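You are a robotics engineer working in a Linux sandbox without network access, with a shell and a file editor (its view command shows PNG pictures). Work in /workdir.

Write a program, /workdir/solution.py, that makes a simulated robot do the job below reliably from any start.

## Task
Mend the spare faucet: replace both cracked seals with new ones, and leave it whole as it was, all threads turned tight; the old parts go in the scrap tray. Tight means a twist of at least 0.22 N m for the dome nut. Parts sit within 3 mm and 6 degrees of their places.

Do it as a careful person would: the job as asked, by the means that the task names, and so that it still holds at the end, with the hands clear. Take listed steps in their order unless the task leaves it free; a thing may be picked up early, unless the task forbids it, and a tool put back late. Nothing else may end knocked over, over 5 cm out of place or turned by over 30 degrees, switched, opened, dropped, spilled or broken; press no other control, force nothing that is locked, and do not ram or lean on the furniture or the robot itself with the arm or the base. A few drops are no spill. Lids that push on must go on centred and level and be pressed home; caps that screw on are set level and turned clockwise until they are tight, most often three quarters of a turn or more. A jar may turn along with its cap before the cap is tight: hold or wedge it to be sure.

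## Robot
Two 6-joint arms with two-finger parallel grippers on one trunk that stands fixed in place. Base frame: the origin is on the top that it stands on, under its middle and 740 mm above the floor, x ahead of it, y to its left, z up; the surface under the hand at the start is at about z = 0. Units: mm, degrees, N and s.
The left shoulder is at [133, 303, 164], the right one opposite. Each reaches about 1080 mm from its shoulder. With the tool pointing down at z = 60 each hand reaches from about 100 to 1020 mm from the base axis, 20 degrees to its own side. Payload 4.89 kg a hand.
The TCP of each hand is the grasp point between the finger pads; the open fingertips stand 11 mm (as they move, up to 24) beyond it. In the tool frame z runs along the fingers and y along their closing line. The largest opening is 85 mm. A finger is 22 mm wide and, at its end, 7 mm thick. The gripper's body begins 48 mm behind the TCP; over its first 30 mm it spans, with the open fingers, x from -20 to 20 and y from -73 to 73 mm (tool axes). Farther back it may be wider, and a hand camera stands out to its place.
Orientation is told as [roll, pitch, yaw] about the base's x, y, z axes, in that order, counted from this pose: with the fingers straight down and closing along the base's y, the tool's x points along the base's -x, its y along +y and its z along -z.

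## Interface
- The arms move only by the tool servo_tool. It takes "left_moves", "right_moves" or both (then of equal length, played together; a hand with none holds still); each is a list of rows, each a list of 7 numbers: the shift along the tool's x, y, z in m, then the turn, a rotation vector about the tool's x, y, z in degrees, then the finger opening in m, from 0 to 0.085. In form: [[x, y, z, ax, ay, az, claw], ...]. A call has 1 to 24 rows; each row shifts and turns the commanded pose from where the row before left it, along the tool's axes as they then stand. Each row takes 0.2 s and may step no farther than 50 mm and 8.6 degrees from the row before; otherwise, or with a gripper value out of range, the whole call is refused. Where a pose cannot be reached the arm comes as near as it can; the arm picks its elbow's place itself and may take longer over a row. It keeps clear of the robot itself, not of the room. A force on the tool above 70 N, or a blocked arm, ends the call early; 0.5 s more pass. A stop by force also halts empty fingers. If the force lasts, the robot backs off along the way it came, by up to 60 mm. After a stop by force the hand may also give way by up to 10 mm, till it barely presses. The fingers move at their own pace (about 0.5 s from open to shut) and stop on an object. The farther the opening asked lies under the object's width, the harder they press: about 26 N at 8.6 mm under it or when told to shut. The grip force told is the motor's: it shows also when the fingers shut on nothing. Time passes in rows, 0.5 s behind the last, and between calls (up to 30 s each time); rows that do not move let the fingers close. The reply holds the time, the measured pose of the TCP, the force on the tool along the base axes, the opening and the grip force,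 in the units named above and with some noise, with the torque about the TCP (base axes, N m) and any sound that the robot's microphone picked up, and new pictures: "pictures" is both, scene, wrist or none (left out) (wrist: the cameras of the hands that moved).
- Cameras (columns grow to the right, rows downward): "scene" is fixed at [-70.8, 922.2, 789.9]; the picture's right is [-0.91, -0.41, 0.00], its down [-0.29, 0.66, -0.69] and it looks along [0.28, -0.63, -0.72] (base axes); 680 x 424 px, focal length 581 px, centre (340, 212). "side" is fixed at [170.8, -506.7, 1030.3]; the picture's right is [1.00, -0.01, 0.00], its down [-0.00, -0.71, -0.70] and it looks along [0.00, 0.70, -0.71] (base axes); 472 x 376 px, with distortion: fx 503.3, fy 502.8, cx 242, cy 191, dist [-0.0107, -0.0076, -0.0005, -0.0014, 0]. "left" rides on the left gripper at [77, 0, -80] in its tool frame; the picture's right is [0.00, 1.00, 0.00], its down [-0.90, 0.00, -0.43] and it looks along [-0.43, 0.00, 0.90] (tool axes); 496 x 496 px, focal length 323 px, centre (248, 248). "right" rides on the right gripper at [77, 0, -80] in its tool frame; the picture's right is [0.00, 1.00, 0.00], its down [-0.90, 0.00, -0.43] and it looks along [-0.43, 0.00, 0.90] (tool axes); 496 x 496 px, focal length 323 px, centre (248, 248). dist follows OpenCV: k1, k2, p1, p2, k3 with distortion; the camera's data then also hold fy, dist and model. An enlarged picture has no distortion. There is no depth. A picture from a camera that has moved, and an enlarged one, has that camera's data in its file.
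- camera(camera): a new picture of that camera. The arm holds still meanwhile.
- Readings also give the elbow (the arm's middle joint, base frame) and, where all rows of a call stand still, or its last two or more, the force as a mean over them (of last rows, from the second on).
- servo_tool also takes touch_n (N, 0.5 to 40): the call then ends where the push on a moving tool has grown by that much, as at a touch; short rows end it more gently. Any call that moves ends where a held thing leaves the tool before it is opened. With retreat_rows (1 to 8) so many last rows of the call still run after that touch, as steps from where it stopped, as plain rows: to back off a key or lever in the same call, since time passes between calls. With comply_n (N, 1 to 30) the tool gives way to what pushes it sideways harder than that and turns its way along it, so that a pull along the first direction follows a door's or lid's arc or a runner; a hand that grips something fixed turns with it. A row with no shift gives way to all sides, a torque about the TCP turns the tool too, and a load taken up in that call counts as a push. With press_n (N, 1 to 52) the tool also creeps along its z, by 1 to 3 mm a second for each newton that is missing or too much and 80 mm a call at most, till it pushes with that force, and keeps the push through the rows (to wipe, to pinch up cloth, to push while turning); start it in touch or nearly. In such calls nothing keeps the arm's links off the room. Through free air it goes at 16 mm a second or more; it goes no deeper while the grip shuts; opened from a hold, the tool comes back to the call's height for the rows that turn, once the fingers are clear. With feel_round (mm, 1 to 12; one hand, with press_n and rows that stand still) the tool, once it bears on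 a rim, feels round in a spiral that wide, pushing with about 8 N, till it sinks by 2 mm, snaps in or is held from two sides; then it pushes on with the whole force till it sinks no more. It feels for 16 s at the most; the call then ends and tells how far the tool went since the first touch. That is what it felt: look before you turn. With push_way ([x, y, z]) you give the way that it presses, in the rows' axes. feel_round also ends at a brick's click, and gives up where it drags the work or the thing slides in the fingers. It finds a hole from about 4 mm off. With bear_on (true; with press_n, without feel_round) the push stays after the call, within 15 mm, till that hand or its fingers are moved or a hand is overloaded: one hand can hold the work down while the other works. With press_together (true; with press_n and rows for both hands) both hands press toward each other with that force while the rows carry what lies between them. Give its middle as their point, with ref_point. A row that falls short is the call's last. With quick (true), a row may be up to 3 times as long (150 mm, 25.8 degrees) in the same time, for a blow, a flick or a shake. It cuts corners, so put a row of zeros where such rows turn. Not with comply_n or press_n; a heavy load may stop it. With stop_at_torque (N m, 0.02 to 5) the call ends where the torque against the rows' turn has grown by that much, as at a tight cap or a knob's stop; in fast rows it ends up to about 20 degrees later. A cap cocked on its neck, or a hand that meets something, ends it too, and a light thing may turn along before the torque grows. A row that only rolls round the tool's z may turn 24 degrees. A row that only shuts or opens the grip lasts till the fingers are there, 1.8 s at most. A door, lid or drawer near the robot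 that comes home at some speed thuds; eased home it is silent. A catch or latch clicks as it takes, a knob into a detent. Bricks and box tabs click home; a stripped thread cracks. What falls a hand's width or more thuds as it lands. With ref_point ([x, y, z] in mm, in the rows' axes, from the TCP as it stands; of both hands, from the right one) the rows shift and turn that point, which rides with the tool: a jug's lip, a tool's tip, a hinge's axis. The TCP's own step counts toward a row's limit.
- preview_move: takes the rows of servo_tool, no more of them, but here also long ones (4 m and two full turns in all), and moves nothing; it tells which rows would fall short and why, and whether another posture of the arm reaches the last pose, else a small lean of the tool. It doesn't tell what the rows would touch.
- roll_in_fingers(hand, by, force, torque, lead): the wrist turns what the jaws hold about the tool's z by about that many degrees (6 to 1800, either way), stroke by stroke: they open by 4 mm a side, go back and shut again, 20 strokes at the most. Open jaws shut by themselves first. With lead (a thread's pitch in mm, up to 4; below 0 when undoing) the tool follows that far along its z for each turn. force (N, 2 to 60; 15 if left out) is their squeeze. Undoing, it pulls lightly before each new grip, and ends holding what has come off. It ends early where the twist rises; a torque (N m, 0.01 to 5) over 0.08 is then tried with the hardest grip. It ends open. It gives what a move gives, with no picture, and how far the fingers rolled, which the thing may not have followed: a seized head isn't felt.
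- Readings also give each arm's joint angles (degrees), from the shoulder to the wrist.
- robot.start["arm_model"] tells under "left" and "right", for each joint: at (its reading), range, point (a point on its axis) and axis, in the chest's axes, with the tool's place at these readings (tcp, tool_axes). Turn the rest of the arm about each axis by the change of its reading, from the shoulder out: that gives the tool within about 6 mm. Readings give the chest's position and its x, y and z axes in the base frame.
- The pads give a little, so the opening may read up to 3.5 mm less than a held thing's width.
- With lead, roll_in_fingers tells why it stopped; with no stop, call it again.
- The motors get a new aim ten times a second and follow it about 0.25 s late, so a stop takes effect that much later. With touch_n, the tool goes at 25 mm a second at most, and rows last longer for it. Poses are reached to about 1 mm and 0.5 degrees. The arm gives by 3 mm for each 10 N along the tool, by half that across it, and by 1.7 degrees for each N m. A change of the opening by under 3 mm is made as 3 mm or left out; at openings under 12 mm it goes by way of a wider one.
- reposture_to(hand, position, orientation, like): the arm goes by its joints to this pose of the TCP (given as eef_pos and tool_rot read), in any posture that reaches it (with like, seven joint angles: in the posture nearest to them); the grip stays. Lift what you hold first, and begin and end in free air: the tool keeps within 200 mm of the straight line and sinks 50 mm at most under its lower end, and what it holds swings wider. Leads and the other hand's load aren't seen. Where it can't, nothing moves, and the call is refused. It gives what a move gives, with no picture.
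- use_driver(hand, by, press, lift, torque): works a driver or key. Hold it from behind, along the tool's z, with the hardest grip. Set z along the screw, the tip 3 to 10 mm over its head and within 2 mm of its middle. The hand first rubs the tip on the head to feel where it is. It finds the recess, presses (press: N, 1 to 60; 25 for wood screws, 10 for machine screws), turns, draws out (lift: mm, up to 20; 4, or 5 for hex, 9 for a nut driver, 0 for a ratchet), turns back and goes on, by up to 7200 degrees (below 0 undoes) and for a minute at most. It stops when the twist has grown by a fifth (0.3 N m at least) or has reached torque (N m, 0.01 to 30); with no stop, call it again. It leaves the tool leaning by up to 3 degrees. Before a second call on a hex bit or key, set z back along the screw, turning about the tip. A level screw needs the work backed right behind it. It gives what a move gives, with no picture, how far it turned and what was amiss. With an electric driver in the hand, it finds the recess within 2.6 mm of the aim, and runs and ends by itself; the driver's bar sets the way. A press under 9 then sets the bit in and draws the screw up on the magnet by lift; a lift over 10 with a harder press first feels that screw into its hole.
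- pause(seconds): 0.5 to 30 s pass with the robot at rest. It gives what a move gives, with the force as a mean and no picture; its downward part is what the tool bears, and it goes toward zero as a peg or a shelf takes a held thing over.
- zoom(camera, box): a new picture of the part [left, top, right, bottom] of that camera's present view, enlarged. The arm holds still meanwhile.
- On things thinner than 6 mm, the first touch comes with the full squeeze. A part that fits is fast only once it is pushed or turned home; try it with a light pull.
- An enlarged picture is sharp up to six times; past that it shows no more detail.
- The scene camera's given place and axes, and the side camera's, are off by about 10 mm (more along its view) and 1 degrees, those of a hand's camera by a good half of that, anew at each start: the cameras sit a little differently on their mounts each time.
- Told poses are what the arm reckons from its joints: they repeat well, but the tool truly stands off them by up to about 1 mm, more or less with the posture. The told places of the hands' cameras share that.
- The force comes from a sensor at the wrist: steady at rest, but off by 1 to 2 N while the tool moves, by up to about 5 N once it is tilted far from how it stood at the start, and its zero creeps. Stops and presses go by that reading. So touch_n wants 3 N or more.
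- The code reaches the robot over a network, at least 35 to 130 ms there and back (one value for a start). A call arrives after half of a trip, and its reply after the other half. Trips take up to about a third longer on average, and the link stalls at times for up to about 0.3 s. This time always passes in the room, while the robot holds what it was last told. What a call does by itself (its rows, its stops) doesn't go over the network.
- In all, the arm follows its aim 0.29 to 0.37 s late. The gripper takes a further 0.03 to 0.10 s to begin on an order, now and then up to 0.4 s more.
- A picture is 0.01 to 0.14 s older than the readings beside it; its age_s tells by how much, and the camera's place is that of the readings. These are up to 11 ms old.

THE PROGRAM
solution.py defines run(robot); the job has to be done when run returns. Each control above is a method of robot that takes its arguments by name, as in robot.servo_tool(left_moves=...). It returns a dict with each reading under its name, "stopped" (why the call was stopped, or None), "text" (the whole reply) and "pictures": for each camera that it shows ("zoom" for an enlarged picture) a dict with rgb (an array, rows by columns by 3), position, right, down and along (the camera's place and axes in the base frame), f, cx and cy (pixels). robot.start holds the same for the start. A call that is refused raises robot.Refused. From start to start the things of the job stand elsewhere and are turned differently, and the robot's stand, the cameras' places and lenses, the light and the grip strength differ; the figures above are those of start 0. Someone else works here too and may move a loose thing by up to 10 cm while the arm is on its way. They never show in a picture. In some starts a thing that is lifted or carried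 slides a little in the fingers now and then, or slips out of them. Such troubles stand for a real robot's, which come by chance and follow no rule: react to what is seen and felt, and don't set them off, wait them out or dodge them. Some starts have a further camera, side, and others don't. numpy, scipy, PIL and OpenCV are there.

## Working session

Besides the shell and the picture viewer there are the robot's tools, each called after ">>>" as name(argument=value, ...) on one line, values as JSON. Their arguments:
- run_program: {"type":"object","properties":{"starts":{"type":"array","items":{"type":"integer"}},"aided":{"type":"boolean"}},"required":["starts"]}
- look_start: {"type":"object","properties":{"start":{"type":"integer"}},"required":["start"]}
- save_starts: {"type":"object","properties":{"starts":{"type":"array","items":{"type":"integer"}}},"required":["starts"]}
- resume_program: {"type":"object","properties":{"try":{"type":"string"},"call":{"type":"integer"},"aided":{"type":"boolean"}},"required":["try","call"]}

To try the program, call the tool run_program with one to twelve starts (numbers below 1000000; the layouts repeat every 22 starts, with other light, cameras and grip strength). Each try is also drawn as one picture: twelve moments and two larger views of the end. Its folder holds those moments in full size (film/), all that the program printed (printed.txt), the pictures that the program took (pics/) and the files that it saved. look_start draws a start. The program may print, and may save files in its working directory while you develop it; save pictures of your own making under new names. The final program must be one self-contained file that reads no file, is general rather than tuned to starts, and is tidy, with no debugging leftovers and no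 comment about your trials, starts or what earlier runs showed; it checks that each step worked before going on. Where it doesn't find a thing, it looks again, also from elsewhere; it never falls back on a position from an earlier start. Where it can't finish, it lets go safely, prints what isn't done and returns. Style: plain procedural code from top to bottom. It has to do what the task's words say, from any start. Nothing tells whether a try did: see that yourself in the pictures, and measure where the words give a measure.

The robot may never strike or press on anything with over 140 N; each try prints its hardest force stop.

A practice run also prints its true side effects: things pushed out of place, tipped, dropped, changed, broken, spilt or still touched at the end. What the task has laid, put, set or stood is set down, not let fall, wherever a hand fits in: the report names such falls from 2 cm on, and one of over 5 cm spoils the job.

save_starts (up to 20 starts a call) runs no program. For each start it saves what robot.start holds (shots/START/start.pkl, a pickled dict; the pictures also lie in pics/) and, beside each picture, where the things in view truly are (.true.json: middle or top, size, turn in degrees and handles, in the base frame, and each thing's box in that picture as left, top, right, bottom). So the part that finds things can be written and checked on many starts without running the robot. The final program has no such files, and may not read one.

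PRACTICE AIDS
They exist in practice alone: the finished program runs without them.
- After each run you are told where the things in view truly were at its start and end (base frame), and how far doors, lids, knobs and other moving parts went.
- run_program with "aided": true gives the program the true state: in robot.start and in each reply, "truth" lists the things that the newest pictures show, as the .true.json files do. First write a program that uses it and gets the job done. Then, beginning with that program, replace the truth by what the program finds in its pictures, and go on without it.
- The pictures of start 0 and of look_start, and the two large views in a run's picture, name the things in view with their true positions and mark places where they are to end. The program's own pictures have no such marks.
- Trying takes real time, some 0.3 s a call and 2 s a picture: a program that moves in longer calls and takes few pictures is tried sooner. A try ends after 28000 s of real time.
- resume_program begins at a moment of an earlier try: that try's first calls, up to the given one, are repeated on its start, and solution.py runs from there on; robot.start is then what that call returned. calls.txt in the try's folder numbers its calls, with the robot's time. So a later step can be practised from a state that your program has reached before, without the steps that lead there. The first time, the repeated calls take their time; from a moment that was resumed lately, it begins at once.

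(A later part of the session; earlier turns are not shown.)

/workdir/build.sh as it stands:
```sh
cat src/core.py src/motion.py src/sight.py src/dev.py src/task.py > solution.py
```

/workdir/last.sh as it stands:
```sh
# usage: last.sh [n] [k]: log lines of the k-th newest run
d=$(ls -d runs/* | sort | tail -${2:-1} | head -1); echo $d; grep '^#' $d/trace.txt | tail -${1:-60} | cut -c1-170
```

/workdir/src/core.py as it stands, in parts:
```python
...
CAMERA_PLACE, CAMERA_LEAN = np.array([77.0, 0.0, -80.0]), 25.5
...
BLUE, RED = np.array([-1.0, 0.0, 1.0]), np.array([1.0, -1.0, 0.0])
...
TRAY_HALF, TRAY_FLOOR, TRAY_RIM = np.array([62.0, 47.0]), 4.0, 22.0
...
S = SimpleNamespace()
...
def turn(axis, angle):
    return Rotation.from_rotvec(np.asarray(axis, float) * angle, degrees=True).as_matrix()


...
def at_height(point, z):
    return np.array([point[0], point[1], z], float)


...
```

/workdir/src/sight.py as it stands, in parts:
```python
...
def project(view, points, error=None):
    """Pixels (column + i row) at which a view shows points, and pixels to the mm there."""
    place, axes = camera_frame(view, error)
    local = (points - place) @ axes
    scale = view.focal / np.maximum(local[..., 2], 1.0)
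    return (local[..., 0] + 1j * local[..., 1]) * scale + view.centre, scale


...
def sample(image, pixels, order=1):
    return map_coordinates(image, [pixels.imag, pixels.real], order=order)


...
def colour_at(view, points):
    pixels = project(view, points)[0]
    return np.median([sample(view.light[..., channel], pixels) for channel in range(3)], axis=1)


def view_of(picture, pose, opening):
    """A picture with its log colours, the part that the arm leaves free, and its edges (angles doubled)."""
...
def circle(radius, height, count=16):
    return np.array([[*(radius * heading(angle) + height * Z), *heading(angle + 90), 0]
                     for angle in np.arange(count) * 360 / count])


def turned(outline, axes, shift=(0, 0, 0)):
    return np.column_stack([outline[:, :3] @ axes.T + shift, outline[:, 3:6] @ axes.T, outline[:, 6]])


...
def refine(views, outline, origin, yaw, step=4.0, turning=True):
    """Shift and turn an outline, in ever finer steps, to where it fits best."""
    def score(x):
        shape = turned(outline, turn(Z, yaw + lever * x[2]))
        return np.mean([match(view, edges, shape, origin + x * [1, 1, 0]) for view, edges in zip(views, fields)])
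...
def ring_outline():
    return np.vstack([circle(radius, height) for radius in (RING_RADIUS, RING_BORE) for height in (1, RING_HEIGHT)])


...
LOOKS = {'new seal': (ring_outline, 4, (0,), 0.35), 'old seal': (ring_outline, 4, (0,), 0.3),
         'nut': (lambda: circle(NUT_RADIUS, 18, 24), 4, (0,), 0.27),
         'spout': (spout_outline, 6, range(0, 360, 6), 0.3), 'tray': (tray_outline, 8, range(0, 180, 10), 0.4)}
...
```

```bash
cd /workdir && sh last.sh 400 | grep -v '# view' | cut -c1-200 && ls runs/055_start2 runs/055_start2/pics | head -20
```

```text
runs/055_start2
# == get the arms ready 0 3.00
# == look over the table 0 3.00
# faucet 10 [2.7, -1.6, -4.7, -0.1, -0.5, 0.0, 254.5, 418.3, 76.6, 255.3, 618.3, 76.7]
# spout -114 2.98 7
# leaflet [569.6, 264.5, 0.0] -82.96 0.28 0.57
# faucet 19 [2.0, -2.4, -5.4, -0.2, -0.4, 0.0, 255.3, 418.5, 76.5, 255.7, 618.4, 76.5]
# spout -114 5.13 12
#   sight tray [[[259.00, 593.00], 89, 0.55, False, True], [[259.00, 593.00], 89, 0.55, False, True], [[256.00, 447.00], 86, 0.40, False, True]]
#   sight tray [[[267.00, 447.00], 83, 0.44, False, True], [[540.00, 426.00], 6, 0.44, False, True], [[520.00, 408.00], 96, 0.41, False, True]]
#   sight tray [[[259.00, 445.00], 91, 0.57, False, True], [[259.00, 445.00], 91, 0.57, False, True], [[491.00, 417.00], 98, 0.48, False, True]]
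#   sight tray [[[260.00, 449.00], 87, 0.53, False, True], [[260.00, 449.00], 87, 0.53, False, True], [[260.00, 449.00], 87, 0.53, False, True]]
#   sight tray [[[146.00, 217.00], 80, 0.80, True, False], [[146.00, 217.00], 80, 0.80, True, False], [[146.00, 217.00], 80, 0.80, True, False]]
#   sight tray [[[147.00, 212.00], 81, 0.80, True, False], [[153.00, 202.00], 82, 0.78, True, False], [[153.00, 202.00], 82, 0.78, True, False]]
#   sight tray [[[145.00, 215.00], 85, 0.77, True, False], [[141.00, 213.00], 82, 0.76, True, False], [[141.00, 214.00], 82, 0.76, True, False]]
#   sight new seal [[[359.00, 385.00], 0, 0.83, True, False], [[254.00, 413.00], 0, 0.34, False, True], [[237.00, 631.00], 0, 0.34, False, True]]
#   sight new seal [[[360.00, 385.00], 0, 0.86, True, False], [[128.00, 299.00], 0, 0.27, False, False], [[252.00, 412.00], 0, 0.26, False, True]]
#   sight new seal [[[360.00, 384.00], 0, 0.88, True, False], [[391.00, 202.00], 0, 0.84, True, False], [[727.00, 264.00], 0, 0.63, False, False]]
#   sight new seal [[[391.00, 202.00], 0, 0.85, True, False], [[360.00, 383.00], 0, 0.76, True, False], [[769.00, 437.00], 0, 0.50, True, False]]
#   sight new seal [[[390.00, 202.00], 0, 0.84, True, False], [[359.00, 384.00], 0, 0.83, True, False], [[573.00, 281.00], 0, 0.35, False, True]]
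#   sight new seal [[[390.00, 202.00], 0, 0.79, True, False], [[318.00, -273.00], 0, 0.53, False, False], [[237.00, -217.00], 0, 0.42, False, False]]
#   sight new seal [[[359.00, 384.00], 0, 0.82, True, False], [[390.00, 202.00], 0, 0.77, True, False], [[-131.00, -59.00], 0, 0.46, False, False]]
# places {tray: [[147.1, 211.7, 0.0]], new seal: [[390.9, 201.6, 0.0], [360.2, 384.4, 0.0]]}
# == find the scrap tray 0 56.90
#   sight tray [[[146.00, 212.00], 81, 0.74, True, False], [[146.00, 212.00], 81, 0.74, True, False], [[146.00, 212.00], 81, 0.74, True, False]]
#   sight tray [[[147.00, 212.00], 81, 0.81, True, False], [[155.00, 193.00], 171, 0.35, True, False], [[129.00, 200.00], 169, 0.35, True, False]]
# located tray [146.6, 212.4, 0.0] 81.16 0.81 [TRUE, [147.00, 213.00, 4.00], -99.00, None]
#   sight old seal [[[108.00, 174.00], 0, 0.30, False, False], [[171.00, 165.00], 0, 0.20, False, False], [[171.00, 165.00], 0, 0.20, False, False]]
# in tray []
# == note where the spout points 0 74.60
# swivel -114.00 -114.00 [-32, -32, 0] 19.38
# felt -113.73
# == ease the dome nut 0 93.60
# loosen 26 -80.00 -20.00
# post [255.5, 518.5, 0.0]
# twist [0.04, 0.12, 0.04]
# post [255.7, 518.5, 0.0]
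# twist [0.08, 0.03, 0.12]
# swivel -113.73 -41.73 [-32, 0, 180] 12.37
# swivelled -41.82 [0.0, -0.2, 0.4]
# == take the dome nut off 0 162.10
# stack 125.66
# post [255.8, 519.4, 0.0]
# post [255.6, 519.4, 0.0]
# post [255.6, 519.4, 0.0]
# post [255.5, 519.4, 0.0]
# post [255.4, 519.4, 0.0]
# post [255.4, 519.5, 0.0]
# post [255.2, 519.5, 0.0]
# post [255.5, 519.4, 0.0]
# post [255.5, 519.4, 0.0]
# post [255.5, 519.4, 0.0]
# park nut [428.7, 619.4, 0.0] 30
# == pull the upper cracked seal 0 333.50
#   sight tray [[[146.00, 212.00], 81, 0.81, True, False], [[146.00, 212.00], 81, 0.81, True, False], [[146.00, 212.00], 81, 0.80, True, False]]
#   sight tray [[[147.00, 213.00], 82, 0.80, True, False], [[129.00, 201.00], -1, 0.30, True, False], [[131.00, 227.00], 161, 0.27, True, False]]
# located tray [146.6, 213.4, 0.0] 81.59 0.80 [TRUE, [147.00, 213.00, 4.00], -99.00, None]
#   sight old seal [[[168.00, 165.00], 0, 0.28, False, False], [[168.00, 165.00], 0, 0.28, False, False], [[111.00, 172.00], 0, 0.26, True, False]]
# in tray []
# tray lean 12.00
# == scrap it 0 377.40
#   sight tray [[[146.00, 213.00], 81, 0.80, False, False], [[146.00, 213.00], 81, 0.80, False, False], [[146.00, 213.00], 81, 0.80, False, False]]
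#   sight tray [[[147.00, 212.00], 81, 0.83, True, False], [[147.00, 213.00], 81, 0.83, True, False], [[147.00, 213.00], 81, 0.83, True, False]]
# located tray [146.7, 212.5, 0.0] 81.27 0.83 [TRUE, [147.00, 213.00, 4.00], -99.00, None]
#   sight old seal [[[150.00, 189.00], 0, 0.56, True, False], [[171.00, 166.00], 0, 0.30, False, False], [[109.00, 170.00], 0, 0.24, True, False]]
# in tray [[150.0, 189.5, 0.0]]
# == take the spout off 0 384.60
# park spout [481.8, 745.7, 0.0] -30
# == pull the lower cracked seal 0 415.80
#   sight tray [[[146.00, 213.00], 82, 0.79, False, False], [[146.00, 213.00], 82, 0.79, False, False], [[146.00, 213.00], 82, 0.78, False, False]]
#   sight tray [[[147.00, 213.00], 82, 0.80, True, False], [[147.00, 213.00], 81, 0.80, True, False], [[147.00, 213.00], 81, 0.79, True, False]]
# located tray [146.7, 212.6, 0.0] 81.52 0.80 [TRUE, [147.00, 213.00, 4.00], -99.00, None]
#   sight old seal [[[149.00, 189.00], 0, 0.59, True, False], [[170.00, 166.00], 0, 0.28, False, False], [[110.00, 172.00], 0, 0.26, True, False]]
# in tray [[149.4, 189.2, 0.0]]
# tray lean 12.00
# == scrap it 0 463.40
#   sight tray [[[147.00, 212.00], 82, 0.77, True, False], [[147.00, 212.00], 82, 0.77, True, False], [[147.00, 212.00], 82, 0.77, True, False]]
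#   sight tray [[[147.00, 215.00], 81, 0.66, True, False], [[161.00, 228.00], 171, 0.38, True, False], [[158.00, 206.00], 170, 0.38, True, False]]
# located tray [146.7, 215.1, 0.0] 81.45 0.66 [TRUE, [147.00, 213.00, 4.00], -99.00, None]
#   sight old seal [[[147.00, 188.00], 0, 0.69, True, False], [[155.00, 236.00], 0, 0.60, True, False], [[130.00, 259.00], 0, 0.27, False, False]]
# in tray [[147.1, 188.3, 0.0], [155.2, 235.6, 0.0]]
# == fit the lower new seal 0 472.00
#   sight new seal [[[390.00, 202.00], 0, 0.84, True, False], [[359.00, 386.00], 0, 0.64, True, False], [[158.00, 237.00], 0, 0.45, True, False]]
#   sight new seal [[[359.00, 384.00], 0, 0.74, True, False]]
# located new seal [358.7, 384.4, 0.0] 0.00 0.74 [TRUE, [360.00, 386.00, 5.00], -31.00, 0]
# again new seal [1.8, -4.3, 0.0] 0.60 1.00
# table at -1.28 lean 0.00
# wedge 26.40 10.30 [-2.2, -2.5, 9.1] False
# wedge 26.40 0.00 [-1.4, 0.6, 0.5] False
# wedge 30.40 0.00 [-1.1, 0.7, 1.0] False
# let go at 58.40 30.40
# stack 55.26
# == put the spout on 0 523.10
#   sight spout [[[480.00, 748.00], 330, 0.61, True, False], [[649.00, 651.00], 150, 0.44, True, False], [[649.00, 651.00], 150, 0.44, True, False]]
#   sight spout [[[481.00, 748.00], 330, 0.56, True, False], [[481.00, 748.00], 330, 0.56, True, False], [[482.00, 749.00], 323, 0.39, True, False]]
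# located spout [480.9, 747.9, 0.0] 329.92 0.56 [TRUE, [548.00, 710.00, 28.00], -30.00, 13]
# again spout [-5.6, 2.8, 0.0] 0.39 1.00
# probe [2.68, -3.34]
# probe [2.44, -3.80]
# slid to 0.40
# == fit the upper new seal 0 574.90
#   sight new seal [[[390.00, 202.00], 0, 0.87, True, False], [[570.00, 312.00], 0, 0.40, False, True], [[558.00, 63.00], 0, 0.37, False, True]]
#   sight new seal [[[391.00, 202.00], 0, 0.82, True, False]]
# located new seal [390.5, 201.8, 0.0] 0.00 0.82 [TRUE, [391.00, 203.00, 5.00], -143.00, 0]
# again new seal [-0.6, -0.1, 0.0] 0.71 1.00
# table at -1.48 lean 0.00
# wedge 34.70 28.10 [-0.7, 0.8, 0.3] False
# slid to 0.90
# let go at 2.90 34.70
# stack 103.26
# == put the dome nut on 0 616.50
#   sight nut [[[431.00, 621.00], 0, 0.57, True, False], [[243.00, 513.00], 0, 0.45, True, True], [[250.00, 528.00], 0, 0.37, True, True]]
#   sight nut [[[431.00, 621.00], 0, 0.42, True, False], [[431.00, 621.00], 0, 0.42, True, False]]
# located nut [431.1, 620.8, 0.0] 0.00 0.42 [TRUE, [428.00, 619.00, 14.00], 40.00, 0]
# again nut [-3.8, -2.2, 0.0] 0.58 1.00
# nut met the stud at [-0.4, -0.2, 5.9]
# stroke [-0.3, 0.2, 5.5] [-0.12, -0.19, 0.04] [-0.5, 5.6, 1.9] False
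# stroke [-0.2, -0.1, 6.3] [0.04, -0.14, 0.03] [-2.0, -2.2, 6.1] False
# stroke [-0.2, -0.5, 6.0] [-0.01, -0.13, 0.04] [-5.1, -2.7, 4.1] False
# stroke [-0.0, -0.0, 5.8] [-0.03, -0.22, 0.03] [-2.0, -0.5, 2.7] False
# stroke [0.1, -0.0, 5.0] [-0.02, -0.10, 0.05] [-5.3, -2.4, 4.4] False
# stroke [-0.1, -0.3, 3.5] [-0.12, 0.10, 0.04] [-1.4, -5.9, 4.2] False
# stroke [-0.1, -0.3, 2.1] [-0.18, 0.03, 0.04] [-4.3, -2.0, 4.0] False
# stroke [-0.3, 0.1, 1.5] [-0.20, -0.19, 0.05] [-2.1, 0.2, 3.4] False
# stroke [0.1, 0.2, 1.0] [0.01, -0.05, 0.15] [-1.9, -0.6, 3.2] False
# stroke [0.1, -0.1, -0.8] [-0.02, -0.05, -0.15] [0.9, 1.4, 1.1] True
# stack 124.96
# == tighten the dome nut 0 743.60
# swivel -41.82 -112.73 [0, -32, 180] 12.28
# swivelled -112.77 [0.2, 1.3, -0.1]
# post [255.6, 519.5, 0.0]
# tighten False -0.07 [-2.5, -1.0, -0.2]
#   then [0.01, -0.01, -0.07]
# post [255.5, 519.5, 0.0]
# tighten True 29.24 [-1.2, 0.6, -0.5]
#   then [-0.10, -0.04, -0.02]
# post [255.5, 519.2, 0.0]
# tighten True 52.80 [-0.9, 0.0, -0.1]
#   then [0.12, -0.07, -0.06]
# post [255.5, 519.4, 0.0]
# tighten True 53.24 [-0.8, 0.0, 1.0]
#   then [-0.02, -0.03, -0.08]
# swivel -112.77 -112.77 [-32, -32, 0] 19.19
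# felt -113.54
# == check the scrap tray 0 878.10
#   sight tray [[[142.00, 213.00], 82, 0.72, True, False], [[142.00, 213.00], 82, 0.72, True, False], [[142.00, 213.00], 82, 0.72, True, False]]
#   sight tray [[[146.00, 215.00], 81, 0.65, False, False], [[135.00, 231.00], 173, 0.35, True, False], [[133.00, 210.00], -9, 0.27, True, False]]
#   sight tray [[[147.00, 213.00], 81, 0.70, False, False], [[137.00, 232.00], 170, 0.32, False, False], [[131.00, 209.00], -10, 0.29, False, False]]
#   sight tray [[[146.00, 213.00], 81, 0.80, False, False], [[146.00, 213.00], 81, 0.80, False, False], [[146.00, 213.00], 81, 0.80, False, False]]
#   sight tray [[[148.00, 213.00], 78, 0.84, True, False], [[148.00, 214.00], 78, 0.84, True, False], [[148.00, 214.00], 78, 0.84, True, False]]
#   sight tray [[[164.00, 210.00], 81, 0.57, True, False], [[164.00, 209.00], 81, 0.57, True, False], [[259.00, 446.00], 89, 0.50, False, True]]
#   sight tray [[[147.00, 215.00], 81, 0.59, True, False], [[147.00, 215.00], 81, 0.59, True, False]]
# located tray [146.5, 214.8, 0.0] 81.39 0.59 [TRUE, [147.00, 213.00, 4.00], -99.00, None]
#   sight old seal [[[147.00, 188.00], 0, 0.63, True, False], [[155.00, 236.00], 0, 0.55, True, False], [[169.00, 160.00], 0, 0.32, True, False]]
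# in tray [[146.9, 188.4, 0.0], [154.6, 235.6, 0.0], [169.0, 160.2, 0.0]]
runs/055_start2:
calls.txt
film
film.png
pics
printed.txt
solution.py
trace.txt
views.pkl

runs/055_start2/pics:
000_left.json
000_left.png
000_right.json
000_right.png
000_scene.json
000_scene.png
000_side.json
000_side.png
005_left.json
```

View /workdir/runs/055_start2/film.png

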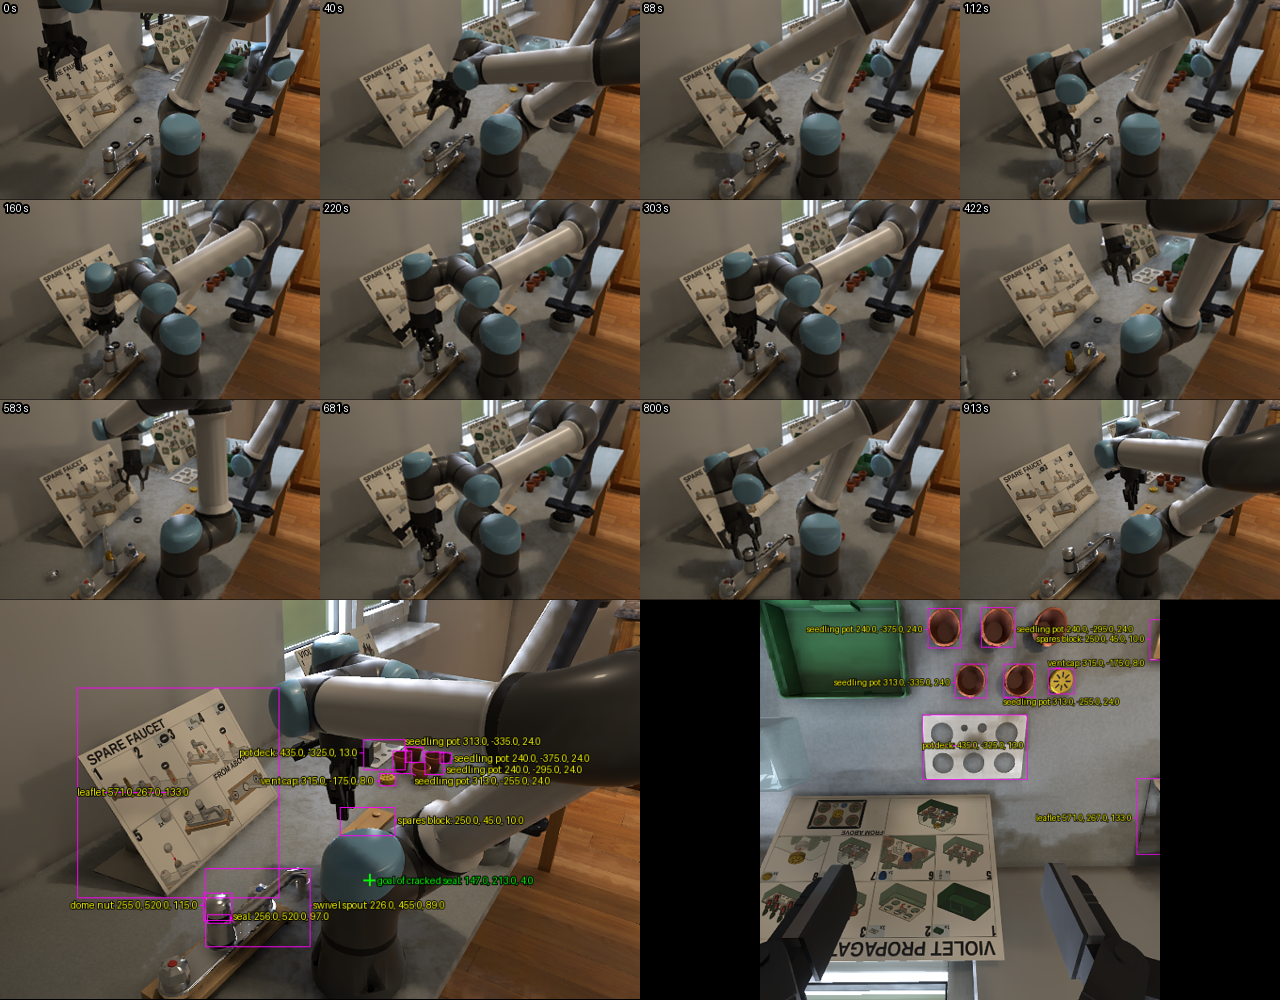

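```bash
cd /workdir && cat > lab.py <<'EOF'
import pickle, sys, glob, json, time, os
from PIL import Image
for f in ('core','motion','sight','task'): exec(open(f'src/{f}.py').read())
np.set_printoptions(precision=1, suppress=True, linewidth=200)
def log(*a): pass
def trace(o): pass
def named(T, name): return [t for t in T if t['name'] == name]
def cen(t): return np.array(t.get('centre',t.get('top')),float)
def run_dir(k): return sorted(glob.glob(f'runs/{k}*'))
def load(run, which=None):
    K=pickle.load(open(f'{run}/views.pkl','rb')); S.mount_error=K[-1]['mount']; S.shoulder=np.array([60,420,164.1]); S.room=K[-1]['room']
    F=[f for f in sorted(glob.glob(f'{run}/pics/*_left.png'), key=lambda f:int(os.path.basename(f).split('_')[0])) if not f.endswith('/000_left.png')]
    F=F[-len(K):] if len(F)>len(K) else F
    V=[]
    for i,(k,f) in enumerate(zip(K,F)):
        k['file']=f
        if which is None or i in which:
            k['picture']['rgb']=np.array(Image.open(f).convert('RGB')); V.append(view_of(k['picture'],k['pose'],k['opening']))
        else: V.append(None)
    return K,V
def image(v): return np.clip(np.exp(v.light)-20,0,255).astype(np.uint8)[...,::-1].copy()
def draw(v,outline,origin,yaw,im=None,col=(0,255,0)):
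    if im is None: im=image(v)
    o=turned(outline,turn(Z,yaw),origin); px,sc=project(v,o[:,:3]); w=project(v,o[:,:3]+o[:,3:6])[0]-px; w/=abs(w); px=px+1j*w*sc*o[:,6]
    for p in px:
        if abs(p)<2000: cv2.circle(im,(int(round(p.real)),int(round(p.imag))),1,col,-1)
    return im
def sheet(ims,out,cols=4,size=None):
    ims=[cv2.resize(i,(size,size),interpolation=cv2.INTER_AREA if size<i.shape[0] else cv2.INTER_CUBIC) if size else i for i in ims]
    ims+= [np.zeros_like(ims[0])]*(-len(ims)%cols)
    cv2.imwrite(out,np.vstack([np.hstack(ims[i:i+cols]) for i in range(0,len(ims),cols)]))
def crop(im,p,r):
    big=cv2.copyMakeBorder(im,600,600,600,600,cv2.BORDER_CONSTANT); x,y=int(np.clip(p.real,-300,800))+600,int(np.clip(p.imag,-300,800))+600
    return big[y-r:y+r,x-r:x+r].copy()
EOF
cat > t6.py <<'EOF'
exec(open('lab.py').read())
K,V=load('runs/055_start2')
print(len(K))
for i,(k,v) in enumerate(zip(K,V)):
    cam=k['pose'][0]+k['pose'][1]@CAMERA_PLACE
    out=[]
    for t in named(k['truth'],'seal'):
        c=cen(t)
        if c[2]<10 and sample(v.free,project(v,c+circle(20,0)[:,:3])[0]).min()>0.9:
            f=refine([v],ring_outline(),at_height(c,0),0,turning=False); out.append(((f.origin-c)[:2].round(1).tolist(),round(float(f.score),2),round(float(np.linalg.norm(v.place-c)))))
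    if out: print(i,k['picture'].get('age_s'),(v.place-cam).round(1),out)
EOF
python t6.py
```

```text
54
0 0.079 [ 0.  -0.1 -0.2] [([-0.7, -1.1], 0.83, 525)]
2 0.102 [-0.1 -0.4 -0.4] [([0.0, -0.9], 0.84, 542), ([0.2, -1.6], 0.88, 530)]
3 0.094 [-0.2 -0.3  0.3] [([-0.1, -1.4], 0.85, 460), ([-0.1, -2.8], 0.76, 527)]
4 0.088 [-0.1 -0.4  0. ] [([-0.5, -1.0], 0.84, 536), ([-1.1, -1.6], 0.83, 529)]
5 0.086 [-0.1 -0.2 -0.2] [([-0.5, -0.8], 0.79, 571)]
6 0.1 [ 0.2 -0.2 -0. ] [([-0.9, -1.1], 0.77, 592), ([-1.2, -1.7], 0.82, 600)]
7 0.095 [-0.  -0.1 -0.4] [([-1.0, -0.3], 0.87, 574), ([-0.8, -1.5], 0.83, 587)]
10 0.077 [-0.4 -0.1 -0.4] [([-1.0, -1.1], 0.82, 357)]
12 0.083 [-0.2 -0.5 -0.2] [([-1.4, -1.6], 0.8, 348)]
15 0.099 [ 0.1 -0.2 -0.2] [([-3.0, -1.5], 0.66, 434), ([-2.6, -3.4], 0.65, 457)]
16 0.078 [-0.  -0.4 -0.3] [([-1.5, -1.2], 0.77, 414)]
21 0.106 [ 0.  -0.4 -0.1] [([-2.5, -1.2], 0.67, 430)]
24 0.083 [ 0.1 -0.4 -0. ] [([-2.3, -1.3], 0.66, 429)]
25 0.09 [-0.1 -0.3 -0.2] [([-0.6, -1.3], 0.75, 434)]
28 0.099 [-0.4 -0.3 -0.2] [([-0.9, -0.8], 0.84, 382), ([-1.1, -0.1], 0.64, 335)]
29 0.1 [-0.2 -0.3 -0.4] [([-1.5, -1.2], 0.78, 312), ([-3.2, 3.8], 0.62, 251)]
30 0.092 [-0.7 -0.2 -0.3] [([-1.1, -1.3], 0.81, 249)]
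31 0.091 [-0.5 -0.4 -0.1] [([0.5, -6.0], 0.6, 189)]
36 0.078 [-0.3 -0.3 -0.2] [([-0.6, -1.1], 0.87, 335)]
37 0.102 [ 0.1 -0.1 -0.4] [([-0.3, -1.3], 0.83, 250)]
38 0.087 [ 0.  -0.1 -0.1] [([-0.7, -1.0], 0.82, 250)]
39 0.103 [-0.2 -0.4 -0.4] [([-1.1, -1.3], 0.71, 189)]
```

```bash
cd /workdir && cat > t6.py <<'EOF'
exec(open('lab.py').read())
K,V=load('runs/055_start2')
ims=[]
for i in (29,30,31,39):
    v=V[i]; c=at_height(min((cen(t) for t in named(K[i]['truth'],'seal')),key=lambda c:np.linalg.norm(c-v.place)),0)
    ims.append(crop(draw(v,ring_outline(),c,0),project(v,c+5*Z)[0],60))
for i in (46,47,48,53):
    ims.append(image(V[i]))
sheet(ims,'o.png',4,340)
EOF
python t6.py
```

```text
(no output)
```

View /workdir/o.png

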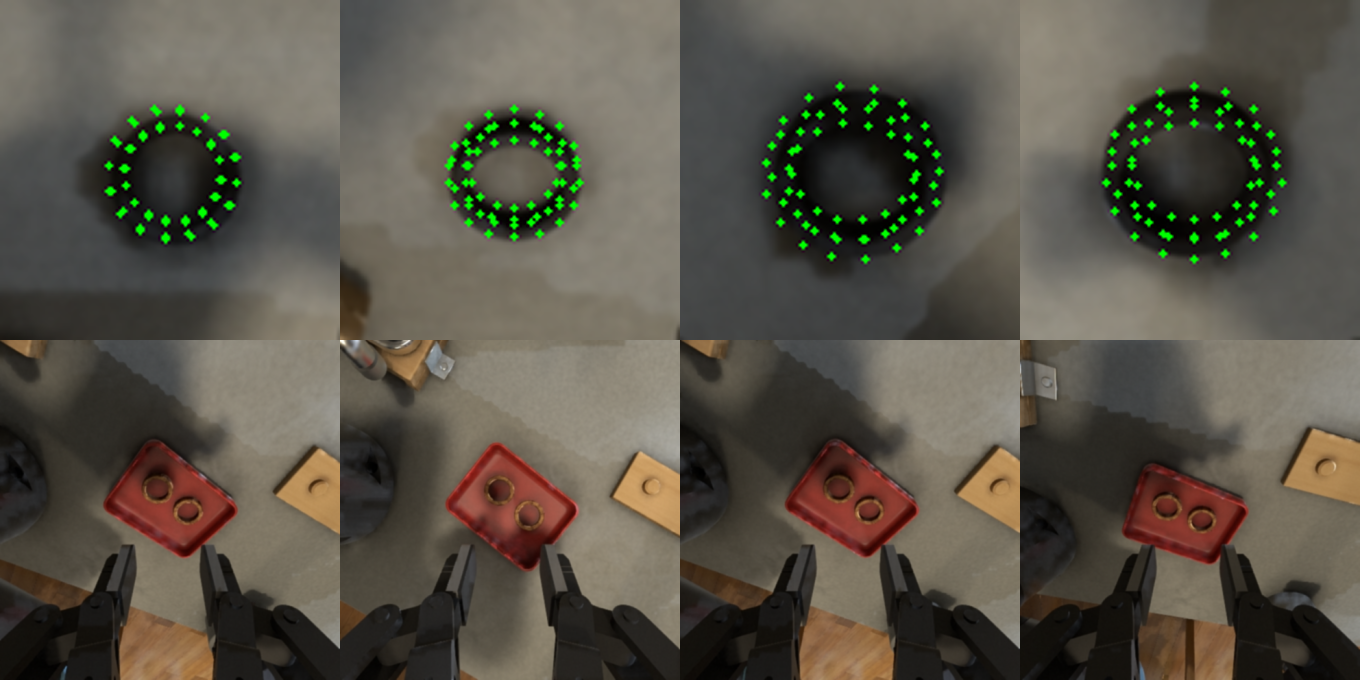

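```bash
cd /workdir && cat > ed.py <<'EOF'
def sub(f,a,b,n=1):
    f='src/'+f+'.py'; s=open(f).read(); assert s.count(a)==n,(f,a,s.count(a)); open(f,'w').write(s.replace(a,b))
EOF
cat > t6.py <<'EOF'
exec(open('lab.py').read())
def darkest(views, origin):
    body=np.vstack([circle(r,h,24)[:,:3] for r in (14.5,17) for h in (2,5,8)])
    def f(x): return np.mean([sample(v.light.mean(axis=2), project(v, origin+[*x,0]+body)[0]).mean() for v in views])
    return origin+[*minimize(f,np.zeros(2),method='Nelder-Mead',options=dict(initial_simplex=3*(np.eye(3,2)-0.33),xatol=0.1,fatol=1)).x,0]
for run in sys.argv[1:]:
  K,V=load(run)
  for i,(k,v) in enumerate(zip(K,V)):
    out=[]
    for t in named(k['truth'],'seal'):
        c=cen(t)
        if c[2]<10 and np.linalg.norm(v.place-c)<300 and sample(v.free,project(v,c+circle(20,0)[:,:3])[0]).min()>0.9:
            f=refine([v],ring_outline(),at_height(c,0),0,turning=False); out.append(((f.origin-c)[:2].round(1).tolist(),(darkest([v],f.origin)-c)[:2].round(1).tolist(),round(float(f.score),2),round(float(np.linalg.norm(v.place-c)))))
    if out: print(i,out)
EOF
python t6.py runs/055_start2
python - <<'EOF'
from ed import sub
sub('sight','''        inside = colour_at(view, origin + circle(35, TRAY_FLOOR)[:, :3])
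        return (inside - np.median(view.light, axis=(0, 1))) @ RED > 0.4
''','''        redness = view.light @ RED
        inside = sample(redness, project(view, origin + circle(40, TRAY_FLOOR)[:, :3])[0])
        return np.quantile(inside, 0.7) - np.median(redness) > 0.35
''')
sub('task','TRAY_HALF - 8)','TRAY_HALF - 14)')
EOF
sh build.sh
```

```text
29 [([-3.2, 3.8], [-1.7, -1.2], 0.62, 251)]
30 [([-1.1, -1.3], [0.0, -0.3], 0.81, 249)]
31 [([0.5, -6.0], [-0.1, -1.2], 0.6, 189)]
37 [([-0.3, -1.3], [-0.2, -0.9], 0.83, 250)]
38 [([-0.7, -1.0], [-1.2, 0.0], 0.82, 250)]
39 [([-1.1, -1.3], [-0.9, -0.3], 0.71, 189)]
```

```bash
cd /workdir && python - <<'EOF'
from ed import sub
sub('sight','''def is_taken(name, origin):''','''def darkest(views, origin):
    """Where a black seal covers the darkest pixels. Shadows mislead this less than they do its edges."""
    def brightness(shift):
        return sum(sample(view.light[..., 1], project(view, origin + [*shift, 0] + body)[0]).mean() for view in views)
    body = np.vstack([circle(radius, height, 24)[:, :3] for radius in (14.5, 17) for height in (2, 5, 8)])
    return origin + [*least(brightness, np.zeros(2), 3), 0]


def is_taken(name, origin):''')
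sub('sight','''        best = minimize(lambda x: -score(x), best, method='Nelder-Mead',
                        options=dict(initial_simplex=best + size * (np.eye(4, 3) - 0.25), xatol=size / 10, fatol=1)).x
''','''        best = least(lambda x: -score(x), best, size)
''')
sub('sight','''def refine(views''','''def least(cost, start, step):
    simplex = start + step * (np.eye(len(start) + 1, len(start)) - 0.25)
    return minimize(cost, start, method='Nelder-Mead', options=dict(initial_simplex=simplex, xatol=step / 15, fatol=1)).x


def refine(views''')
sub('sight','''                fit.views = close
''','''                fit.views = close
                if name == 'new seal':
                    fit.origin = darkest(close, fit.origin)
''')
sub('sight','outline, step, yaws, least = LOOKS[name]','outline, step, yaws, enough = LOOKS[name]')
sub('sight','fit.score > least and','fit.score > enough and')
sub('sight','outline, _, yaws, least = LOOKS[name]','outline, _, yaws, enough = LOOKS[name]')
sub('sight','0.6 * least * share','0.6 * enough * share')
sub('task','NUT_TOUCH) > 300','NUT_TOUCH) > 2.5')
EOF
sed -i 's/\bleast(brightness/minimum(brightness/; s/best = least(/best = minimum(/; s/^def least(/def minimum(/' src/sight.py; sh build.sh
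```

```text
(no output)
```

>>> run_program(starts=[0,1,3,4,5,6], aided=true)

```text
start 0: the program ran to its end; ended at 920 s after 506 calls; force stops 0; side effects: none; picture: runs/056_start0/film.png
truly, at the start (base frame, mm): seal middle [78.0, 102.0, 5.0], turned 112.0 degrees; swivel spout middle [226.0, 455.0, 89.0], turned -114.0 degrees; seal middle [356.0, 307.0, 5.0], turned 36.0 degrees; dome nut middle [255.0, 520.0, 115.0], turned -90.0 degrees; cracked seal middle [255.0, 520.0, 97.0], turned -90.0 degrees; fix scrap top [138.0, 256.0, 4.0], turned -43.0 degrees; spares block middle [250.0, 45.0, 10.0], turned -90.0 degrees; leaflet middle [577.0, 265.0, 133.0], turned -99.0 degrees; vent cap middle [315.0, -175.0, 8.0], turned -90.0 degrees; seedling pot middle [240.0, -215.0, 24.0], turned -90.0 degrees; seedling pot middle [313.0, -255.0, 24.0], turned -90.0 degrees
truly, at the end (base frame, mm): seal middle [78.0, 102.0, 5.0], turned 112.0 degrees; swivel spout middle [425.0, 695.0, 17.0], turned -30.0 degrees; seal middle [255.0, 520.0, 49.0], turned -17.0 degrees; dome nut middle [426.0, 618.0, 14.0], turned 40.0 degrees; cracked seal middle [159.0, 245.0, 9.0], turned -15.0 degrees; fix scrap top [139.0, 256.0, 4.0], turned -43.0 degrees; seedling pot middle [313.0, -335.0, 24.0], turned -90.0 degrees; leaflet middle [577.0, 265.0, 133.0], turned -99.0 degrees; seedling pot middle [313.0, -255.0, 24.0], turned -90.0 degrees; pot deck middle [435.0, -325.0, 13.0], turned -90.0 degrees; seedling pot middle [240.0, -375.0, 24.0], turned -90.0 degrees; seedling pot middle [240.0, -295.0, 24.0], turned -90.0 degrees; leaflet middle [630.0, -500.0, 133.0], turned -90.0 degrees
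Trying to take the spout off: the spout did not come to rest
Trying to put the spout on: the spout slipped out of the fingers
Trying to put the spout on: the fingers did not pass the spout
Trying to put the spout on: the fingers did not pass the spout
Trying to put the spout on: the fingers did not pass the spout
Trying to put the spout on: the fingers did not pass the spout
Not done: put the spout on; fit the upper new seal; put the dome nut on; tighten the dome nut; check the scrap tray

start 1: the program ran to its end; ended at 1420 s after 754 calls; force stops 0; side effects: none; picture: runs/056_start1/film.png
truly, at the start (base frame, mm): seal middle [445.0, 573.0, 5.0], turned -29.0 degrees; swivel spout middle [226.0, 555.0, 89.0], turned -114.0 degrees; seal middle [226.0, 7.0, 5.0], turned 22.0 degrees; dome nut middle [255.0, 620.0, 115.0], turned -90.0 degrees; cracked seal middle [255.0, 620.0, 97.0], turned -90.0 degrees; fix scrap top [205.0, 379.0, 4.0], turned 96.0 degrees; vent cap middle [315.0, -75.0, 8.0], turned -90.0 degrees; spares block middle [250.0, 145.0, 10.0], turned -90.0 degrees; seedling pot middle [313.0, -155.0, 24.0], turned -90.0 degrees; seedling pot middle [240.0, -115.0, 24.0], turned -90.0 degrees; leaflet middle [503.0, 315.0, 133.0], turned -89.0 degrees; seedling pot middle [240.0, -195.0, 24.0], turned -90.0 degrees; seedling pot middle [313.0, -235.0, 24.0], turned -90.0 degrees; pot deck middle [435.0, -225.0, 13.0], turned -90.0 degrees
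truly, at the end (base frame, mm): seal middle [255.0, 621.0, 97.0], turned -87.0 degrees; swivel spout middle [229.0, 554.0, 89.0], turned -111.0 degrees; seal middle [255.0, 620.0, 49.0], turned 3.0 degrees; dome nut middle [255.0, 620.0, 115.0], turned -180.0 degrees; cracked seal middle [207.0, 404.0, 9.0], turned -107.0 degrees; cracked seal middle [211.0, 355.0, 9.0], turned -49.0 degrees; fix scrap top [206.0, 380.0, 4.0], turned 96.0 degrees; scrap tray middle [206.0, 380.0, 11.0], turned 96.0 degrees; spares block middle [250.0, 145.0, 10.0], turned -90.0 degrees; leaflet middle [503.0, 315.0, 133.0], turned -89.0 degrees; leaflet middle [630.0, -400.0, 133.0], turned -90.0 degrees; seedling pot middle [313.0, -235.0, 24.0], turned -90.0 degrees; propagator trough middle [270.0, -440.0, 30.0], turned -90.0 degrees; seedling pot middle [240.0, -275.0, 24.0], turned -90.0 degrees; pot deck middle [435.0, -225.0, 13.0], turned -90.0 degrees
Trying to tighten the dome nut: the spout does not swivel
Trying to tighten the dome nut: the nut does not come loose
Trying to tighten the dome nut: the nut does not come loose
The faucet is mended.

start 3: the program ran to its end; ended at 346 s after 203 calls; force stops 0; side effects: none; picture: runs/056_start3/film.png
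truly, at the start (base frame, mm): seal middle [342.0, 36.0, 5.0], turned -170.0 degrees; swivel spout middle [226.0, 455.0, 89.0], turned -114.0 degrees; seal middle [146.0, 144.0, 5.0], turned -133.0 degrees; dome nut middle [255.0, 520.0, 115.0], turned -90.0 degrees; fix scrap top [162.0, 296.0, 4.0], turned -8.0 degrees; leaflet middle [423.0, 327.0, 133.0], turned -94.0 degrees; vent cap middle [315.0, -175.0, 8.0], turned -90.0 degrees; spares block middle [250.0, 45.0, 10.0], turned -90.0 degrees; scrap tray middle [162.0, 296.0, 11.0], turned -8.0 degrees
truly, at the end (base frame, mm): seal middle [342.0, 36.0, 5.0], turned -170.0 degrees; swivel spout middle [229.0, 453.0, 87.0], turned -112.0 degrees; seal middle [146.0, 144.0, 5.0], turned -133.0 degrees; dome nut middle [255.0, 520.0, 118.0], turned 144.0 degrees; fix scrap top [162.0, 296.0, 4.0], turned -8.0 degrees; leaflet middle [423.0, 327.0, 133.0], turned -94.0 degrees; scrap tray middle [162.0, 296.0, 11.0], turned -8.0 degrees; seedling pot middle [313.0, -335.0, 24.0], turned -90.0 degrees; seedling pot middle [313.0, -255.0, 24.0], turned -90.0 degrees; pot deck middle [435.0, -325.0, 13.0], turned -90.0 degrees; seedling pot middle [240.0, -375.0, 24.0], turned -90.0 degrees; seedling pot middle [240.0, -295.0, 24.0], turned -90.0 degrees; leaflet middle [629.0, -500.0, 133.0], turned -90.0 degrees
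Trying to ease the dome nut: there is no room for the hand
Trying to ease the dome nut: there is no room for the hand
Trying to ease the dome nut: there is no room for the hand
Trying to ease the dome nut: there is no room for the hand
Trying to ease the dome nut: there is no room for the hand
Not done: ease the dome nut; take the dome nut off; pull the upper cracked seal; scrap it; take the spout off; pull the lower cracked seal; scrap it; fit the lower new seal; put the spout on; fit the upper new seal; put the dome nut on; tighten the dome nut; check the scrap tray

start 4: the program ran to its end; ended at 1068 s after 621 calls; force stops 0; side effects: none; picture: runs/056_start4/film.png
truly, at the start (base frame, mm): seal middle [106.0, 59.0, 5.0], turned -153.0 degrees; swivel spout middle [226.0, 455.0, 89.0], turned -114.0 degrees; seal middle [147.0, 155.0, 5.0], turned -96.0 degrees; dome nut middle [255.0, 520.0, 115.0], turned -90.0 degrees; cracked seal middle [255.0, 520.0, 97.0], turned -90.0 degrees; fix scrap top [219.0, 295.0, 4.0], turned 76.0 degrees; leaflet middle [463.0, 327.0, 133.0], turned -72.0 degrees; spares block middle [250.0, 45.0, 10.0], turned -90.0 degrees; scrap tray middle [219.0, 295.0, 11.0], turned 76.0 degrees; vent cap middle [315.0, -175.0, 8.0], turned -90.0 degrees; seedling pot middle [240.0, -215.0, 24.0], turned -90.0 degrees; seedling pot middle [313.0, -255.0, 24.0], turned -90.0 degrees
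truly, at the end (base frame, mm): seal middle [255.0, 520.0, 49.0], turned -168.0 degrees; swivel spout middle [226.0, 455.0, 89.0], turned -114.0 degrees; seal middle [256.0, 520.0, 97.0], turned -160.0 degrees; dome nut middle [255.0, 520.0, 115.0], turned -143.0 degrees; cracked seal middle [230.0, 314.0, 9.0], turned -45.0 degrees; cracked seal middle [218.0, 268.0, 9.0], turned -31.0 degrees; fix scrap top [219.0, 293.0, 4.0], turned 76.0 degrees; scrap tray middle [219.0, 293.0, 11.0], turned 76.0 degrees; spares block middle [250.0, 45.0, 10.0], turned -90.0 degrees; leaflet middle [463.0, 327.0, 133.0], turned -72.0 degrees; seedling pot middle [313.0, -335.0, 24.0], turned -90.0 degrees; seedling pot middle [313.0, -255.0, 24.0], turned -90.0 degrees; pot deck middle [435.0, -325.0, 13.0], turned -90.0 degrees; seedling pot middle [240.0, -375.0, 24.0], turned -90.0 degrees; seedling pot middle [240.0, -295.0, 24.0], turned -90.0 degrees; leaflet middle [630.0, -500.0, 133.0], turned -90.0 degrees
Trying to pull the lower cracked seal: the old seal did not come to rest
Trying to check the scrap tray: the arm could not get there
Trying to check the scrap tray: the old seal is no longer where it was
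The faucet is mended.

start 5: the program ran to its end; ended at 940 s after 571 calls; force stops 1, the hardest at 70 N; side effects: none; picture: runs/056_start5/film.png
truly, at the start (base frame, mm): seal middle [99.0, 157.0, 5.0], turned -112.0 degrees; swivel spout middle [226.0, 455.0, 89.0], turned -114.0 degrees; seal middle [58.0, 274.0, 5.0], turned -44.0 degrees; dome nut middle [255.0, 520.0, 115.0], turned -90.0 degrees; cracked seal middle [255.0, 520.0, 97.0], turned -90.0 degrees; fix scrap top [301.0, 252.0, 4.0], turned -132.0 degrees; leaflet middle [504.0, 267.0, 133.0], turned -93.0 degrees; scrap tray middle [301.0, 252.0, 11.0], turned -132.0 degrees; spares block middle [250.0, 45.0, 10.0], turned -90.0 degrees
truly, at the end (base frame, mm): seal middle [255.0, 520.0, 49.0], turned -136.0 degrees; swivel spout middle [227.0, 454.0, 89.0], turned -113.0 degrees; seal middle [256.0, 520.0, 97.0], turned -176.0 degrees; dome nut middle [255.0, 520.0, 115.0], turned -40.0 degrees; cracked seal middle [291.0, 230.0, 9.0], turned -75.0 degrees; cracked seal middle [324.0, 265.0, 9.0], turned -19.0 degrees; fix scrap top [301.0, 252.0, 4.0], turned -132.0 degrees; scrap tray middle [301.0, 252.0, 11.0], turned -132.0 degrees; leaflet middle [504.0, 267.0, 133.0], turned -93.0 degrees; spares block middle [250.0, 45.0, 10.0], turned -90.0 degrees; seedling pot middle [313.0, -335.0, 24.0], turned -90.0 degrees; seedling pot middle [313.0, -255.0, 24.0], turned -90.0 degrees; pot deck middle [435.0, -325.0, 13.0], turned -90.0 degrees; seedling pot middle [240.0, -375.0, 24.0], turned -90.0 degrees; seedling pot middle [240.0, -295.0, 24.0], turned -90.0 degrees; leaflet middle [629.0, -500.0, 133.0], turned -90.0 degrees
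Trying to scrap it: the old seal is no longer where it was
The faucet is mended.

start 6: the program ran to its end; ended at 858 s after 519 calls; force stops 0; side effects: none; picture: runs/056_start6/film.png
truly, at the start (base frame, mm): seal middle [333.0, 39.0, 5.0], turned 118.0 degrees; swivel spout middle [226.0, 555.0, 89.0], turned -114.0 degrees; seal middle [347.0, 164.0, 5.0], turned -50.0 degrees; dome nut middle [255.0, 620.0, 115.0], turned -90.0 degrees; cracked seal middle [255.0, 620.0, 97.0], turned -90.0 degrees; fix scrap top [315.0, 302.0, 4.0], turned 167.0 degrees; vent cap middle [315.0, -75.0, 8.0], turned -90.0 degrees; spares block middle [250.0, 145.0, 10.0], turned -90.0 degrees; leaflet middle [517.0, 400.0, 133.0], turned -91.0 degrees; scrap tray middle [315.0, 302.0, 11.0], turned 167.0 degrees; seedling pot middle [313.0, -155.0, 24.0], turned -90.0 degrees; seedling pot middle [240.0, -115.0, 24.0], turned -90.0 degrees
truly, at the end (base frame, mm): seal middle [256.0, 620.0, 97.0], turned 87.0 degrees; swivel spout middle [227.0, 554.0, 89.0], turned -114.0 degrees; dome nut middle [255.0, 620.0, 115.0], turned -177.0 degrees; cracked seal middle [293.0, 303.0, 9.0], turned -47.0 degrees; cracked seal middle [336.0, 290.0, 9.0], turned -59.0 degrees; fix scrap top [316.0, 302.0, 4.0], turned 167.0 degrees; scrap tray middle [316.0, 302.0, 11.0], turned 167.0 degrees; leaflet middle [517.0, 400.0, 133.0], turned -91.0 degrees; spares block middle [250.0, 145.0, 10.0], turned -90.0 degrees; leaflet middle [630.0, -400.0, 133.0], turned -90.0 degrees; seedling pot middle [313.0, -235.0, 24.0], turned -90.0 degrees; propagator trough middle [270.0, -440.0, 30.0], turned -90.0 degrees; seedling pot middle [240.0, -275.0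, 24.0], turned -90.0 degrees; vent cap middle [315.0, -75.0, 8.0], turned -90.0 degrees; pot deck middle [435.0, -225.0, 13.0], turned -90.0 degrees
Trying to check the scrap tray: the old seal slipped out of the fingers
The faucet is mended.
```

```bash
cd /workdir && cat > lg.sh <<'EOF'
# usage: lg.sh run from-pattern n : log lines after a pattern
grep '^#' runs/$1*/trace.txt | grep -v '# view\|# post\|# stroke' | sed 's/\.00//g; s/, /,/g' | grep -m1 -A${3:-30} -- "$2" | cut -c1-${4:-170}
EOF
sh lg.sh 056_start0 'take the spout off' 45; grep -n 'did not come to rest' runs/056_start0/trace.txt
```

```text
# == take the spout off 0 383.90
# park spout [480.6,745.9,0.0] -30
# TROUBLE the spout did not come to rest [530.6,716.9,85.3]
# park spout [557.4,694.6,0.0] -30
# park spout [344.9,181.6,0.0] -90
# park spout [444.3,848.7,0.0] -30
# == take the spout off 1 464.10
# stack 87.36
#   sight spout [[[441,851],339,0.43,True,False],[[284,695],278,0.33,True,False],[[409,864],339,0.30,True,False]]
#   sight spout [[[442,850],330,0.44,True,False],[[456,841],139,0.24,True,False],[[426,828],337,0.16,True,False]]
# located spout [441.7,850.4,0.0] 329.89 0.44 [TRUE,[510,811,28],-31,13]
# == pull the lower cracked seal 0 487.50
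#   sight tray [[[136,260],137,0.71,True,False],[[136,260],137,0.71,True,False],[[136,259],137,0.71,True,False]]
#   sight tray [[[137,257],137,0.76,True,False],[[137,257],137,0.76,True,False],[[120,273],138,0.40,True,False]]
# located tray [137.1,257.4,0.0] 136.77 0.76 [TRUE,[138,256,4],-43,None]
#   sight old seal [[[159,247],0,0.61,True,False],[[152,200],0,0.32,True,False],[[190,246],0,0.25,True,False]]
# in tray [[159.1,247.1,0.0]]
# tray lean 22
# == scrap it 0 538.50
#   sight tray [[[138,258],136,0.78,True,False],[[138,258],136,0.78,True,False],[[138,258],136,0.78,True,False]]
#   sight tray [[[138,257],137,0.80,True,False],[[138,257],137,0.80,True,False],[[121,273],137,0.45,True,False]]
# located tray [137.8,257.2,0.0] 136.52 0.80 [TRUE,[139,256,4],-43,None]
#   sight old seal [[[159,247],0,0.57,True,False],[[116,274],0,0.56,True,False],[[150,204],0,0.34,True,False]]
# in tray [[159.4,246.9,0.0],[116.4,274.3,0.0],[150.4,203.6,0.0]]
# == fit the lower new seal 0 548.80
#   sight new seal [[[355,308],0,0.89,True,False],[[156,245],0,0.68,False,False],[[535,172],0,0.43,False,True]]
#   sight new seal [[[355,307],0,0.73,True,False]]
# located new seal [354.6,307.6,0.0] 0 0.73 [TRUE,[356,307,5],36,0]
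# again new seal [0.3,-0.6,0.0] 0.68 1
# table at -1.38 lean 0
# wedge 35.30 26 [1.0,-0.8,1.0] False
# slid to 49.10
# probe [1.30,-0.40]
# probe [0.60,-0.50]
# slid to 43.50
# probe [0.50,-0.40]
# probe [0.70,-0.72]
# slid to 42.10
# probe [0.91,-0.09]
# probe [0,-0.80]
# slid to -0.70
# let go at 1.30 35.30
# stack 54.96
# == put the spout on 0 619
#   sight spout [[[435,856],338,0.41,True,False],[[270,938],356,0.40,True,False],[[487,938],183,0.38,True,False]]
#   sight spout [[[441,851],330,0.47,True,False],[[441,851],330,0.47,True,False]]
304:# TROUBLE the spout did not come to rest [530.6, 716.9, 85.3]
```

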